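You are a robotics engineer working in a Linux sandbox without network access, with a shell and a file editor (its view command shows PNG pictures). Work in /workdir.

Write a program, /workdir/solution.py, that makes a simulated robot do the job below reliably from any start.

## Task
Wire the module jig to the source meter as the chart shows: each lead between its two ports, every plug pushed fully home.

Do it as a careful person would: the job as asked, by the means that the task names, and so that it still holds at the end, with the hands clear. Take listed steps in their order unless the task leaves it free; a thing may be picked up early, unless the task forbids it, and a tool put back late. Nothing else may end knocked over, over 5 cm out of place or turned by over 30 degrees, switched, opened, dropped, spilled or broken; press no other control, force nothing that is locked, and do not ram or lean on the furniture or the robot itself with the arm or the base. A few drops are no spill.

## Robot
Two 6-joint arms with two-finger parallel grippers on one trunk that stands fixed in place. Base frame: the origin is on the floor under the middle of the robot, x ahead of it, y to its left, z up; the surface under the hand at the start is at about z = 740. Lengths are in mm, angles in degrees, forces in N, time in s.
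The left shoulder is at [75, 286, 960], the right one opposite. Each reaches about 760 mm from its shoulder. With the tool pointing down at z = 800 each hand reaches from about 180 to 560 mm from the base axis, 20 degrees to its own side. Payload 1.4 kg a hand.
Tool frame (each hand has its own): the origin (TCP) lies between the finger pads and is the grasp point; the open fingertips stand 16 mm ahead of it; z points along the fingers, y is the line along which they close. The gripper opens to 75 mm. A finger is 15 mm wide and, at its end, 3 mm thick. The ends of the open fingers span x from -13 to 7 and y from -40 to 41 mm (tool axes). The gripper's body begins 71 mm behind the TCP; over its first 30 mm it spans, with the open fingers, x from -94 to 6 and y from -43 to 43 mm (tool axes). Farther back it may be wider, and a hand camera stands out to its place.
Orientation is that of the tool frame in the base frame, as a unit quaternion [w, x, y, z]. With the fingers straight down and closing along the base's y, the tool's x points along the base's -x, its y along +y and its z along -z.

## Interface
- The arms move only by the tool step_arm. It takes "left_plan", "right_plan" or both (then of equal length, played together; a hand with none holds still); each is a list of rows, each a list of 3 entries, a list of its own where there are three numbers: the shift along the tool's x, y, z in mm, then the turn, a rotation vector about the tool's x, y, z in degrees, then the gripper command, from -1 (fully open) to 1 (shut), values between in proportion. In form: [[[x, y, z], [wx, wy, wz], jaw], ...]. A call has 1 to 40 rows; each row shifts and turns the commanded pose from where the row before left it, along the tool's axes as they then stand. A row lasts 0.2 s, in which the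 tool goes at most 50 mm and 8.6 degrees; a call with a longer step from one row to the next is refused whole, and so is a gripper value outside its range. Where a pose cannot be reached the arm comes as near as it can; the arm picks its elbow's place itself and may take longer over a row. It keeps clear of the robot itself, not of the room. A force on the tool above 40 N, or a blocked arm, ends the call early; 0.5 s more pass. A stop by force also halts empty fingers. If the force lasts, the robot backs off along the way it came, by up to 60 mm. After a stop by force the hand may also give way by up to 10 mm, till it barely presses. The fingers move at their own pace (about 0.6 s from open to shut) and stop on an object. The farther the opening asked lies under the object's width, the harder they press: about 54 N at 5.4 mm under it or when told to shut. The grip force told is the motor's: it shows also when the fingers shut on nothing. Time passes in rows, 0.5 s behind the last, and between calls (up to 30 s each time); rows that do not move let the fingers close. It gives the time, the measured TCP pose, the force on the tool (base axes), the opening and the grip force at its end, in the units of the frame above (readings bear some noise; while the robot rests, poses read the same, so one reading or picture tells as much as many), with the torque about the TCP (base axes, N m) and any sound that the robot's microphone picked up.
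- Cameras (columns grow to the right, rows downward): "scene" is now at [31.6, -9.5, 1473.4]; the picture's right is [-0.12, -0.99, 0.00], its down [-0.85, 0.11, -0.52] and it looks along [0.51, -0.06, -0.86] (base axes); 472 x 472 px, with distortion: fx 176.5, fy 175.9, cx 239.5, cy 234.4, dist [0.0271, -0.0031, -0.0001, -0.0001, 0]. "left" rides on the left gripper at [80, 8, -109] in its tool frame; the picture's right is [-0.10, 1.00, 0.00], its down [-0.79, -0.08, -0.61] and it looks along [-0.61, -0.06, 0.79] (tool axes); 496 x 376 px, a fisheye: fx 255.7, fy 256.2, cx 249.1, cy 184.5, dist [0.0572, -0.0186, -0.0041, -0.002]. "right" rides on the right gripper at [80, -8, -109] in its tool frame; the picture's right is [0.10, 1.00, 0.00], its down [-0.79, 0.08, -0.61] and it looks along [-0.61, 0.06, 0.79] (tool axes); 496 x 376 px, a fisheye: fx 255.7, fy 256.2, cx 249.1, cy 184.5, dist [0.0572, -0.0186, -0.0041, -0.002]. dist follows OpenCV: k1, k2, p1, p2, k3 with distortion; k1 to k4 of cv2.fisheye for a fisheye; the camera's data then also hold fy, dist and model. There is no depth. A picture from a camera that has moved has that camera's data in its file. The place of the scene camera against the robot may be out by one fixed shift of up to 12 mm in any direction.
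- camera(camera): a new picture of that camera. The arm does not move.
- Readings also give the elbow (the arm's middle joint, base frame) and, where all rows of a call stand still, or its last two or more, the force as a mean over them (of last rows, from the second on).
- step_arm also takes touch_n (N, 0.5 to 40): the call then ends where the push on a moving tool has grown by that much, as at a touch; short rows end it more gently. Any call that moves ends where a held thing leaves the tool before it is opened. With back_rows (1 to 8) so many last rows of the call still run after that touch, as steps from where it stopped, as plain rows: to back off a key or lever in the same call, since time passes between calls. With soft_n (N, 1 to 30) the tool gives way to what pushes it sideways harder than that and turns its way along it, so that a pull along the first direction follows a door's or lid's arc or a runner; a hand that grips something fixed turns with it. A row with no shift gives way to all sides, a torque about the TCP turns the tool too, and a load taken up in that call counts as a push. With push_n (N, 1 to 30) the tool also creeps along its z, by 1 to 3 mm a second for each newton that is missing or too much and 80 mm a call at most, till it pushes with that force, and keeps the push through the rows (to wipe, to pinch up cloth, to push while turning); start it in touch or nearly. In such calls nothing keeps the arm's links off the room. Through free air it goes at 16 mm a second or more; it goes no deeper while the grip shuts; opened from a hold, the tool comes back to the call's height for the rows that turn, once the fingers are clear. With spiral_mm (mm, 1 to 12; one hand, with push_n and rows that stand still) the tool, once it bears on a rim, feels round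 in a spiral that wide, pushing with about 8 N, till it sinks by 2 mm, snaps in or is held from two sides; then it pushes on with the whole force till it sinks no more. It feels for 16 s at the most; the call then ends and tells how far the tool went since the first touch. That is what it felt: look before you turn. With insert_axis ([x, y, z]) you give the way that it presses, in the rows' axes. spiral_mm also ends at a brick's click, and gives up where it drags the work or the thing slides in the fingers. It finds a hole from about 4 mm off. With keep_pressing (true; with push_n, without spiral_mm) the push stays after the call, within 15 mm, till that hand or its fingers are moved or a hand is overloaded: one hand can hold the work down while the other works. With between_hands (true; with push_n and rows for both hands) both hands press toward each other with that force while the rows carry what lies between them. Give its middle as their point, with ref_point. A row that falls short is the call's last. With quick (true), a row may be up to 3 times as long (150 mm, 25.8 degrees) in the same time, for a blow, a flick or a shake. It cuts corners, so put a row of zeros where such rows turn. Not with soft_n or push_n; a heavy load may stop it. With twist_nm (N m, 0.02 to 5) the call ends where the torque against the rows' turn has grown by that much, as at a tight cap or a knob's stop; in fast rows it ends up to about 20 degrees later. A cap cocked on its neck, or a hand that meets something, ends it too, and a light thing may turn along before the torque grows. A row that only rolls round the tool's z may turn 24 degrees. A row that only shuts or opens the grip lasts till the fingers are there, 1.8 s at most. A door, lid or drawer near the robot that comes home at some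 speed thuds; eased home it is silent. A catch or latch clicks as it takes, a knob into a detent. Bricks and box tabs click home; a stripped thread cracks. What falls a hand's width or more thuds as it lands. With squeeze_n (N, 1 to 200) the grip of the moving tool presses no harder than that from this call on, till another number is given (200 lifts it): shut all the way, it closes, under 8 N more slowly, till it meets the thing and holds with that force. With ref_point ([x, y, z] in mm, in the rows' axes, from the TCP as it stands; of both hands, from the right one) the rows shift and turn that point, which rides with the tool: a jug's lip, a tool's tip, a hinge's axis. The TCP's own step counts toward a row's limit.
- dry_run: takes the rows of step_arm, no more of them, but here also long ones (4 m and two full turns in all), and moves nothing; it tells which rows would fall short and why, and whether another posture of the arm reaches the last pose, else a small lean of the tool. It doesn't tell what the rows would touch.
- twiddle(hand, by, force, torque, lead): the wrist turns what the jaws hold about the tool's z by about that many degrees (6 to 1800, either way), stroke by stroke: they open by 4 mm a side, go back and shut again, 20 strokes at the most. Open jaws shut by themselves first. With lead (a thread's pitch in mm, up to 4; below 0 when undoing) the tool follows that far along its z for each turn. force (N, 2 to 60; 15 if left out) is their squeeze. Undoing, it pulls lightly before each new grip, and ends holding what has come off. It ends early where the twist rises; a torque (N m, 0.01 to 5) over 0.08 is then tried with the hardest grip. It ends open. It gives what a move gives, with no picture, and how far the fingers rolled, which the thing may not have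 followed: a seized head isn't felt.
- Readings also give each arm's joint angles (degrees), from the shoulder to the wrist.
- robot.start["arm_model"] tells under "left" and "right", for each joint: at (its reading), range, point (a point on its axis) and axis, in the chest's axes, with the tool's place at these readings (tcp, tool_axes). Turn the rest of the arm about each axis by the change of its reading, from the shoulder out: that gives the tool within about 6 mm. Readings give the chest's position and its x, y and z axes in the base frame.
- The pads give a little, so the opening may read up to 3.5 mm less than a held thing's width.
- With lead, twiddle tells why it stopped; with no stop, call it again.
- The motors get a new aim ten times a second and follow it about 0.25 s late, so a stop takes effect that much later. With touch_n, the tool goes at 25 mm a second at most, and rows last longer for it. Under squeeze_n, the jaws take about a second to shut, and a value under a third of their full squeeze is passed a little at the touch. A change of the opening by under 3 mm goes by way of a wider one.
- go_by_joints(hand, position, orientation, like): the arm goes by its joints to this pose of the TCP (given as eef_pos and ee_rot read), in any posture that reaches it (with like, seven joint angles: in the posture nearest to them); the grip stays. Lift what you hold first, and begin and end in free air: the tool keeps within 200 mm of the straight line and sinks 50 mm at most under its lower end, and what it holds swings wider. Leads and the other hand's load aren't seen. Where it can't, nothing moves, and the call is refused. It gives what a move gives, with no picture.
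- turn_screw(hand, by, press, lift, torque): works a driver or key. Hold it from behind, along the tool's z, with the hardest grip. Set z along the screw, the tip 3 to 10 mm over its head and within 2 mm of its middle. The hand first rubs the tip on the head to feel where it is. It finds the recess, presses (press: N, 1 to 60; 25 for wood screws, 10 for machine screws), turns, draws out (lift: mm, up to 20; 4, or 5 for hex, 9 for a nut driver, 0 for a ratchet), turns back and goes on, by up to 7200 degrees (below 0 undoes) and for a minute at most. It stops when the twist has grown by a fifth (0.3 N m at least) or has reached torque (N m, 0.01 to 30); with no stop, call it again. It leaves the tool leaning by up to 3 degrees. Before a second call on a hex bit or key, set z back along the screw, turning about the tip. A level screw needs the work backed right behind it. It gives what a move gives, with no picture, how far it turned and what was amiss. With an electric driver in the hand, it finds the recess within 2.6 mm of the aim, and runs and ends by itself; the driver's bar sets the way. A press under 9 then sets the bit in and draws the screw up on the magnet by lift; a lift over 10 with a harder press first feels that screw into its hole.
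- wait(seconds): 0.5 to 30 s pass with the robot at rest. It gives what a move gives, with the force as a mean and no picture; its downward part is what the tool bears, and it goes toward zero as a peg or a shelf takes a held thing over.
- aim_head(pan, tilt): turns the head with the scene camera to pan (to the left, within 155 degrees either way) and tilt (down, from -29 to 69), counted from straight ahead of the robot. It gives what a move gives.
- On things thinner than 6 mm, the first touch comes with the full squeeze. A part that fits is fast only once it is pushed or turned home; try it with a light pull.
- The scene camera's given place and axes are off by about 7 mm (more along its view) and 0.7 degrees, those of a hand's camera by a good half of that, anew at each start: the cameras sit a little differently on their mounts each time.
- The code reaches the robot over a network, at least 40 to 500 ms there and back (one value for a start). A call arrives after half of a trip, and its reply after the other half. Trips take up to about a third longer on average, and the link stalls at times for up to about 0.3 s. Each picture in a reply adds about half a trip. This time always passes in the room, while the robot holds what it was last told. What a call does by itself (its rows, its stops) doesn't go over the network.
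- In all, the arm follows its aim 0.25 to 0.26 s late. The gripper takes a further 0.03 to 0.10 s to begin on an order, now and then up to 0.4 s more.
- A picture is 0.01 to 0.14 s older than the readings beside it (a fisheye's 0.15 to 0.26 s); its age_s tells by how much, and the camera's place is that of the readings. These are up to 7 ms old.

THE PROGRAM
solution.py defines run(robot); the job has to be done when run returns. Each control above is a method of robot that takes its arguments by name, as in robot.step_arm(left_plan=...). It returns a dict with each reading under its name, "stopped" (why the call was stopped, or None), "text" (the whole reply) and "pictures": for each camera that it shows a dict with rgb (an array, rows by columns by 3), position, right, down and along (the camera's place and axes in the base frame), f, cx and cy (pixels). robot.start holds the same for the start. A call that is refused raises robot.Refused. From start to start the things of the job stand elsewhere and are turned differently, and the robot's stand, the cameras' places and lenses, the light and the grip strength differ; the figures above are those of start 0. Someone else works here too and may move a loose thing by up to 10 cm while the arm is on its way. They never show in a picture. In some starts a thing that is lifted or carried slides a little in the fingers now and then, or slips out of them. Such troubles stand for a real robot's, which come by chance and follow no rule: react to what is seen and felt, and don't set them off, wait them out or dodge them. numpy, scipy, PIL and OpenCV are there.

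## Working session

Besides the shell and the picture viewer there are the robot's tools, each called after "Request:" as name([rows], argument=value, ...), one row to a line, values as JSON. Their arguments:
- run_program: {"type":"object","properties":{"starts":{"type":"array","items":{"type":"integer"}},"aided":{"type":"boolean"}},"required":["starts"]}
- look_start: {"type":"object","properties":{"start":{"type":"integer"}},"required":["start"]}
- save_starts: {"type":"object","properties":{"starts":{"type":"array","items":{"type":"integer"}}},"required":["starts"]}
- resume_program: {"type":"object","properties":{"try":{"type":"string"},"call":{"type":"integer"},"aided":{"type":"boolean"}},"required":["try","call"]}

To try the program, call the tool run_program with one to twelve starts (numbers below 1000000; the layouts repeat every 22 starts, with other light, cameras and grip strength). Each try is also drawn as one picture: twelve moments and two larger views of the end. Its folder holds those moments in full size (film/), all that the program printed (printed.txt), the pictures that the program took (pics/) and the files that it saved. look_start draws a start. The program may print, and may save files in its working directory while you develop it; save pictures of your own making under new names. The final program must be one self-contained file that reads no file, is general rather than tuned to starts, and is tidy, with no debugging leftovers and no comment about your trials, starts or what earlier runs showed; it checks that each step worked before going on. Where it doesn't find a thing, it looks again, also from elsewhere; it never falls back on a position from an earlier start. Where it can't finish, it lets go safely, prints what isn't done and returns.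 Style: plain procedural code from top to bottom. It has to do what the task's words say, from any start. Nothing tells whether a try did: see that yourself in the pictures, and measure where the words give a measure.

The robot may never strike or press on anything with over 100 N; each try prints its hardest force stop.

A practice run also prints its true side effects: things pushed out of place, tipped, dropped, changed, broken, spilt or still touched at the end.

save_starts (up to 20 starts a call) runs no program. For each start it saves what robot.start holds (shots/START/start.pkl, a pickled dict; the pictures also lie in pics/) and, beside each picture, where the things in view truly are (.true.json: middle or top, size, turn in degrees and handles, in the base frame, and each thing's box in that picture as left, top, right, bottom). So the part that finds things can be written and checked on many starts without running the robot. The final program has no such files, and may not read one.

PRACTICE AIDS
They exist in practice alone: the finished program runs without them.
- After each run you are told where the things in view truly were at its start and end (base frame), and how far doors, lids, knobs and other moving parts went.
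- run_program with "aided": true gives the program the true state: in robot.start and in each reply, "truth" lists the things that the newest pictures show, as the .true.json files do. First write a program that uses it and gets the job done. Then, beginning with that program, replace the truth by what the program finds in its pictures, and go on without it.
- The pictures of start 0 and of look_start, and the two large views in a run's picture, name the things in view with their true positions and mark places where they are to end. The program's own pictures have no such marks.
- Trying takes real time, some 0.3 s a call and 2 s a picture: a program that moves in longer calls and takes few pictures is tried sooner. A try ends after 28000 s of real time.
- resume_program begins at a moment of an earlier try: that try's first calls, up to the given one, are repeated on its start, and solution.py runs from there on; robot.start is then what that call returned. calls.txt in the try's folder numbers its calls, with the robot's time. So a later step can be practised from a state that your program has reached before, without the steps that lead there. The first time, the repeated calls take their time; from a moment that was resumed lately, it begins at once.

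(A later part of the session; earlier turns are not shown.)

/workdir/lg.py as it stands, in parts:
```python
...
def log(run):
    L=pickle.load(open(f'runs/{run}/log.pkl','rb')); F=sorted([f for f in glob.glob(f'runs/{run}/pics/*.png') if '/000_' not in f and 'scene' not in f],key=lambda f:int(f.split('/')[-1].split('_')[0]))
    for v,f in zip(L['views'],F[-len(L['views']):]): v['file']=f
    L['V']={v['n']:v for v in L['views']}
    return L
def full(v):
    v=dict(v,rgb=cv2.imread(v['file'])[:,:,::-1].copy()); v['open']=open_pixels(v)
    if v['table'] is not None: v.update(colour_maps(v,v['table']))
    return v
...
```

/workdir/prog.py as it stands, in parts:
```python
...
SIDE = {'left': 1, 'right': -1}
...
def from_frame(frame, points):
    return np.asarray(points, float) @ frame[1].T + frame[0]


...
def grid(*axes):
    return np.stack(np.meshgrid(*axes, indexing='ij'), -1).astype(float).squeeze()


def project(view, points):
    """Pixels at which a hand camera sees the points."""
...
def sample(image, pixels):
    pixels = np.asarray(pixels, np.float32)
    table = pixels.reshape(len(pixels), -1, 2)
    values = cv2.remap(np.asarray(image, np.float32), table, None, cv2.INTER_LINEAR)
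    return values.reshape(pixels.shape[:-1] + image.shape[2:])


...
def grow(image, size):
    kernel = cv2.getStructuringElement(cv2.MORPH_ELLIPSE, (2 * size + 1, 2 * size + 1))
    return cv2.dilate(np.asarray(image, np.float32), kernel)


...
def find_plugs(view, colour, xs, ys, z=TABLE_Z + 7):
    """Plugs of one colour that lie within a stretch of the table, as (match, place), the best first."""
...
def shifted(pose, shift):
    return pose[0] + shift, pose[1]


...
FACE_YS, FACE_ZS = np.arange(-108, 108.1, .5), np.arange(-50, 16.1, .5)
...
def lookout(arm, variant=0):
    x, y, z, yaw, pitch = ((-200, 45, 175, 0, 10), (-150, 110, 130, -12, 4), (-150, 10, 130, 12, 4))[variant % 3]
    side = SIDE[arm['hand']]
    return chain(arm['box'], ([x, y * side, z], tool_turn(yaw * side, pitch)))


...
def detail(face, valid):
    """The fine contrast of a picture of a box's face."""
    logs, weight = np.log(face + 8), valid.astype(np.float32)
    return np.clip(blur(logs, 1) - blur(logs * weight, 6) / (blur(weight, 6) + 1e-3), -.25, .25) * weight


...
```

View /workdir/tmp/a.png

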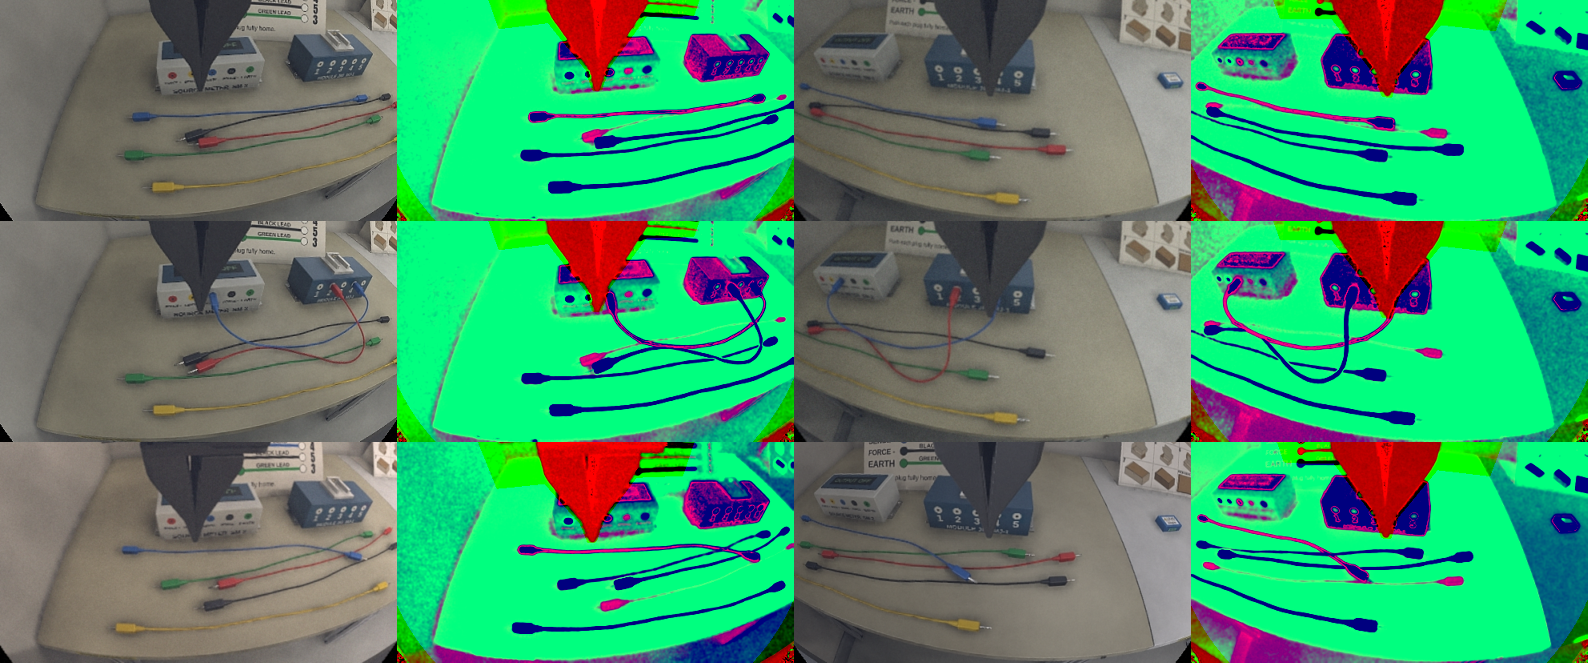

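```bash
cd /workdir && cat > t10.py <<'E'
from lg import *
def face_drift(arm, view, reach=30):
    hidden = grow(~view['open'], 2)
    pixels = project(view, from_frame(arm['box'], grid([0], FACE_YS, FACE_ZS)))
    valid = sample(1 - hidden, pixels) > .9
    seen = detail(sample(view['rgb'].min(2), pixels), valid)
    known = np.pad(detail(arm['face'], arm['face'] > 0), reach)
    weight = (valid).astype(np.float32)
    score = cv2.matchTemplate(known, seen * weight, cv2.TM_CCORR) / np.sqrt(
        abs(cv2.matchTemplate(known ** 2, weight, cv2.TM_CCORR)) * (seen ** 2 * weight).sum() + 1e-6)
    cell = np.unravel_index(score.argmax(), score.shape)
    return np.r_[0, (reach - np.array(cell)) / 2], score.max()
for run in ('013_start1','013_start10'):
    L=log(run)
    for v in L['views']:
        arm=L['arms'][v['hand']]
        if v['table'] is not None and np.linalg.norm(v['tool'][0]-lookout(arm)[0])<15:
            v=full(v); d,s=face_drift(arm,v); x,y=arm['box'][0][:2]; side=SIDE[v['hand']]
            out=[]
            for w in (v,dict(v,camera=shifted(v['camera'],-d))):
                for c in ('yellow','green'):
                    f=find_plugs(w,c,(x-270,x),sorted([y-150*side,y+300*side]))
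                    T=[np.array(t['centre']) for t in v['truth'] if t['name']==c+' plug']
                    if f and T: out.append(min((f[0][1][:2]-t[:2] for t in T),key=np.linalg.norm))
            print(v['n'],v['hand'],d,round(s,2),*out)
E
python t10.py; grep -m3 -A0 "err" runs/013_start10/printed.txt; grep "pick_up R" -A1 runs/013_start10/printed.txt
```

```text
43 left [  0.  -2. -13.] 0.65 [-13.1  -2.7] [-15.2  -3.5] [-9.2  1.7] [-8.9  2.5]
44 right [ 0.  -0.5 -2. ] 0.75 [-22.7   3.6] [-22.7   4.3] [-22.2   3.9] [-21.8   4.9]
68 left [ 0. -1. -3.] 0.65 [-7.3 -2.6] [-8.3 -2.2] [-6.3 -0.9] [-6.8 -0.3]
69 right [  0.   -0.5 -14. ] 0.65 [-28.4   3.1] [-30.2   2.9] [-25.3   2.1] [-23.9   4.3]
92 left [  0.  -2. -14.] 0.58 [-13.  -3.] [-15.1  -3.8] [-8.8  2. ] [-8.5  2.5]
93 right [ 0.  0. -1.] 0.77 [-22.1   4.4] [-22.3   4.8] [-21.9   4.4] [-21.8   4.9]
119 left [  0.  -1. -15.] 0.31 [-14.7  -2.7] [-16.8  -3.1] [-10.3   1.4] [-9.8  2.7]
120 right [ 0.  0. -2.] 0.66 [-22.9   3.9] [-23.1   4.7] [-22.4   3.6] [-22.2   4.8]
43 left [  0.    0.  -10.5] 0.67 [-32.   -6.5] [-33.5  -7.2] [-28.7  -2.9] [-27.7  -5.9]
44 right [ 0.   0.  -0.5] 0.83 [-3.4  6.2] [-4.1  6.7] [-3.3  6.3] [-3.7  6.7]
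67 left [  0.   0. -15.] 0.57 [-34.3  -6.6] [-36.9  -7.1] [-29.7  -1.5] [-28.8  -5.2]
68 right [0. 0. 0.] 0.72 [-3.   6.4] [-3.2  7.2] [-3.   6.4] [-3.2  7.2]
93 left [  0.   1. -15.] 0.22 [-34.8  -5.8] [-38.6  -7.1] [-30.2  -3.2] [-30.4  -6.7]
94 right [ 0.   0.5 -0.5] 0.68 [-3.7  6.9] [32.3 18.6] [-3.5  6.5] [32.6 18.2]
120 left [0.  0.5 0.5] 0.65 [-27.3  -7.3] [-27.3  -8.6] [-27.5  -7.9] [-27.6  -9.1]
121 right [0. 1. 5.] 0.62 [0.6 8.2] [-0.9  6.5] [33.7 18.5]
46  fit 1 [431.9 -417.8 747.1 282.4] 0.96 err [-7.9 -2.5 0.1] tilt 90 tipz 800.84
48  fit 1 [432.1 -417.5 746.5 282.6] 0.94 err [-8.1 -2.2 -0.5] tilt 90 tipz 761.29
48  fit 2 [432.2 -418.5 746.1 282.5] 0.94 err [-7.1 -2.3 -0.9] tilt 90 tipz 761.29
44 pick_up R red [433.2 -418.5 747.0 283.4] {0 32 0 26.00 0.00} t=80
46  fit 1 [431.9 -417.8 747.1 282.4] 0.96 err [-7.9 -2.5 0.1] tilt 90 tipz 800.84
--
68 pick_up R green [433.8 -317.8 747.0 268.0] {0 20 8 26.00 23.60} t=126
70  fit 1 [432.9 -315.3 746.5 268.0] 0.97 err [-9.5 -4.4 -0.5] tilt 90 tipz 802.11
--
121 pick_up R blue [376.1 -213.1 747.0 241.2] {30 26 0 35.00 37.80} t=228
123  fit 1 [370.0 -213.9 750.0 241.2] 0.96 err [-5.1 -7.4 1.0] tilt 94 tipz 798.72
```

```bash
cd /workdir && cat > t11.py <<'E'
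from lg import *
L=log('013_start1')
for i,(n,k,o) in enumerate(L['calls']):
    if n=='step_arm' and (18<=i<30 or 38<=i<56): print(i+1,[x for x in k][0][:1],round(o['time'],1),np.array(o['left_eef_pos']),np.array(o['left_joint angles']),np.array(o['right_eef_pos']),np.array(o['right_joint angles']))
print(L['calls'][42][2].keys())
E
python t11.py
```

```text
19 l 39.6 [426.6 180.3 850. ] [ 20.9  14.2   0.  123.4  10.5 100.8  15.9] [ 278.8 -290.8  990.5] [  2.2 -11.4   0.  111.5  69.6  90.2   2.1]
21 l 44.6 [288.4 248.6 972.2] [ 11.9  -9.6   0.  114.2  63.7  91.5  10. ] [ 278.8 -290.9  990.3] [  2.1 -11.4   0.  111.6  69.6  90.2   2.1]
23 r 48.2 [288.7 248.6 972.6] [ 11.9  -9.6   0.  114.2  63.8  91.6  10. ] [ 369.1 -219.5 1006.9] [ 24.6 -32.5   0.  143.9   5.5 112.2  10.3]
25 r 50.2 [289.  248.7 972.7] [ 11.9  -9.6   0.  114.1  63.8  91.6  10. ] [ 369.2 -220.5 1012.5] [ 18.1 -37.5   0.  149.   -1.4  97.7   2.3]
27 r 54.0 [289.3 248.7 973.1] [ 11.9  -9.6   0.  114.   63.8  91.6  10. ] [ 388.5 -167.4  928.3] [ 26.1  -1.    0.  121.6  26.3 104.3  21.5]
29 r 57.8 [289.7 248.7 973.4] [ 11.9  -9.6   0.  114.   63.8  91.6  10. ] [ 298.1 -168.5  986.5] [ 31.3 -12.7   0.  115.   54.8 100.8  27.1]
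39 r 79.2 [290.4 248.6 975.3] [ 11.8  -9.7   0.  113.7  63.8  91.5  10. ] [ 425.7 -104.9  858.8] [ 32.2  17.7   0.  117.4  11.6 106.6  25.2]
41 r 84.0 [290.6 248.6 975.6] [ 11.8  -9.8   0.  113.6  63.9  91.5   9.9] [ 287.4 -171.6  975.4] [ 28.3  -7.1   0.  111.5  61.1  94.5  24.9]
45 l 93.4 [419.5 334.3 817.9] [  2.6  27.5   0.  109.5  41.9 122.   89.8] [ 287.7 -172.1  977.4] [ 28.2  -7.2   0.  111.1  61.5  94.5  24.6]
47 l 96.6 [431.  335.6 778.1] [  2.3  34.5   0.  109.   35.1 121.8  89.9] [ 287.9 -172.   977.8] [ 28.2  -7.2   0.  111.1  61.5  94.4  24.6]
49 l 99.7 [429.6 333.2 757.7] [  2.7  37.5   0.  109.7  31.9 122.   90.1] [ 288.3 -171.8  978.2] [ 28.1  -7.2   0.  111.   61.5  94.4  24.6]
51 l 101.3 [428.1 334.5 758.1] [  2.6  37.4   0.  109.8  32.3 122.1  90. ] [ 288.3 -171.8  978.3] [ 28.1  -7.2   0.  111.   61.5  94.4  24.6]
52 l 103.1 [427.9 335.2 791.4] [  2.5  32.9   0.  107.9  38.8 122.1  90. ] [ 288.4 -171.8  978.5] [ 28.1  -7.2   0.  110.9  61.5  94.4  24.6]
54 l 110.8 [415.2 203.9 807.5] [ 17.6  17.3   0.  131.7  -1.1  99.   13.3] [ 288.8 -171.8  979.3] [ 28.1  -7.2   0.  110.8  61.6  94.4  24.6]
56 l 113.5 [427.7 205.5 808.1] [ 16.7  19.1   0.  128.8  -0.2  98.5  12.5] [ 288.9 -171.7  979.5] [ 28.1  -7.2   0.  110.8  61.6  94.4  24.6]
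dict_keys(['stopped', 'text', 'taken', 'truth', 'pictures'])
```

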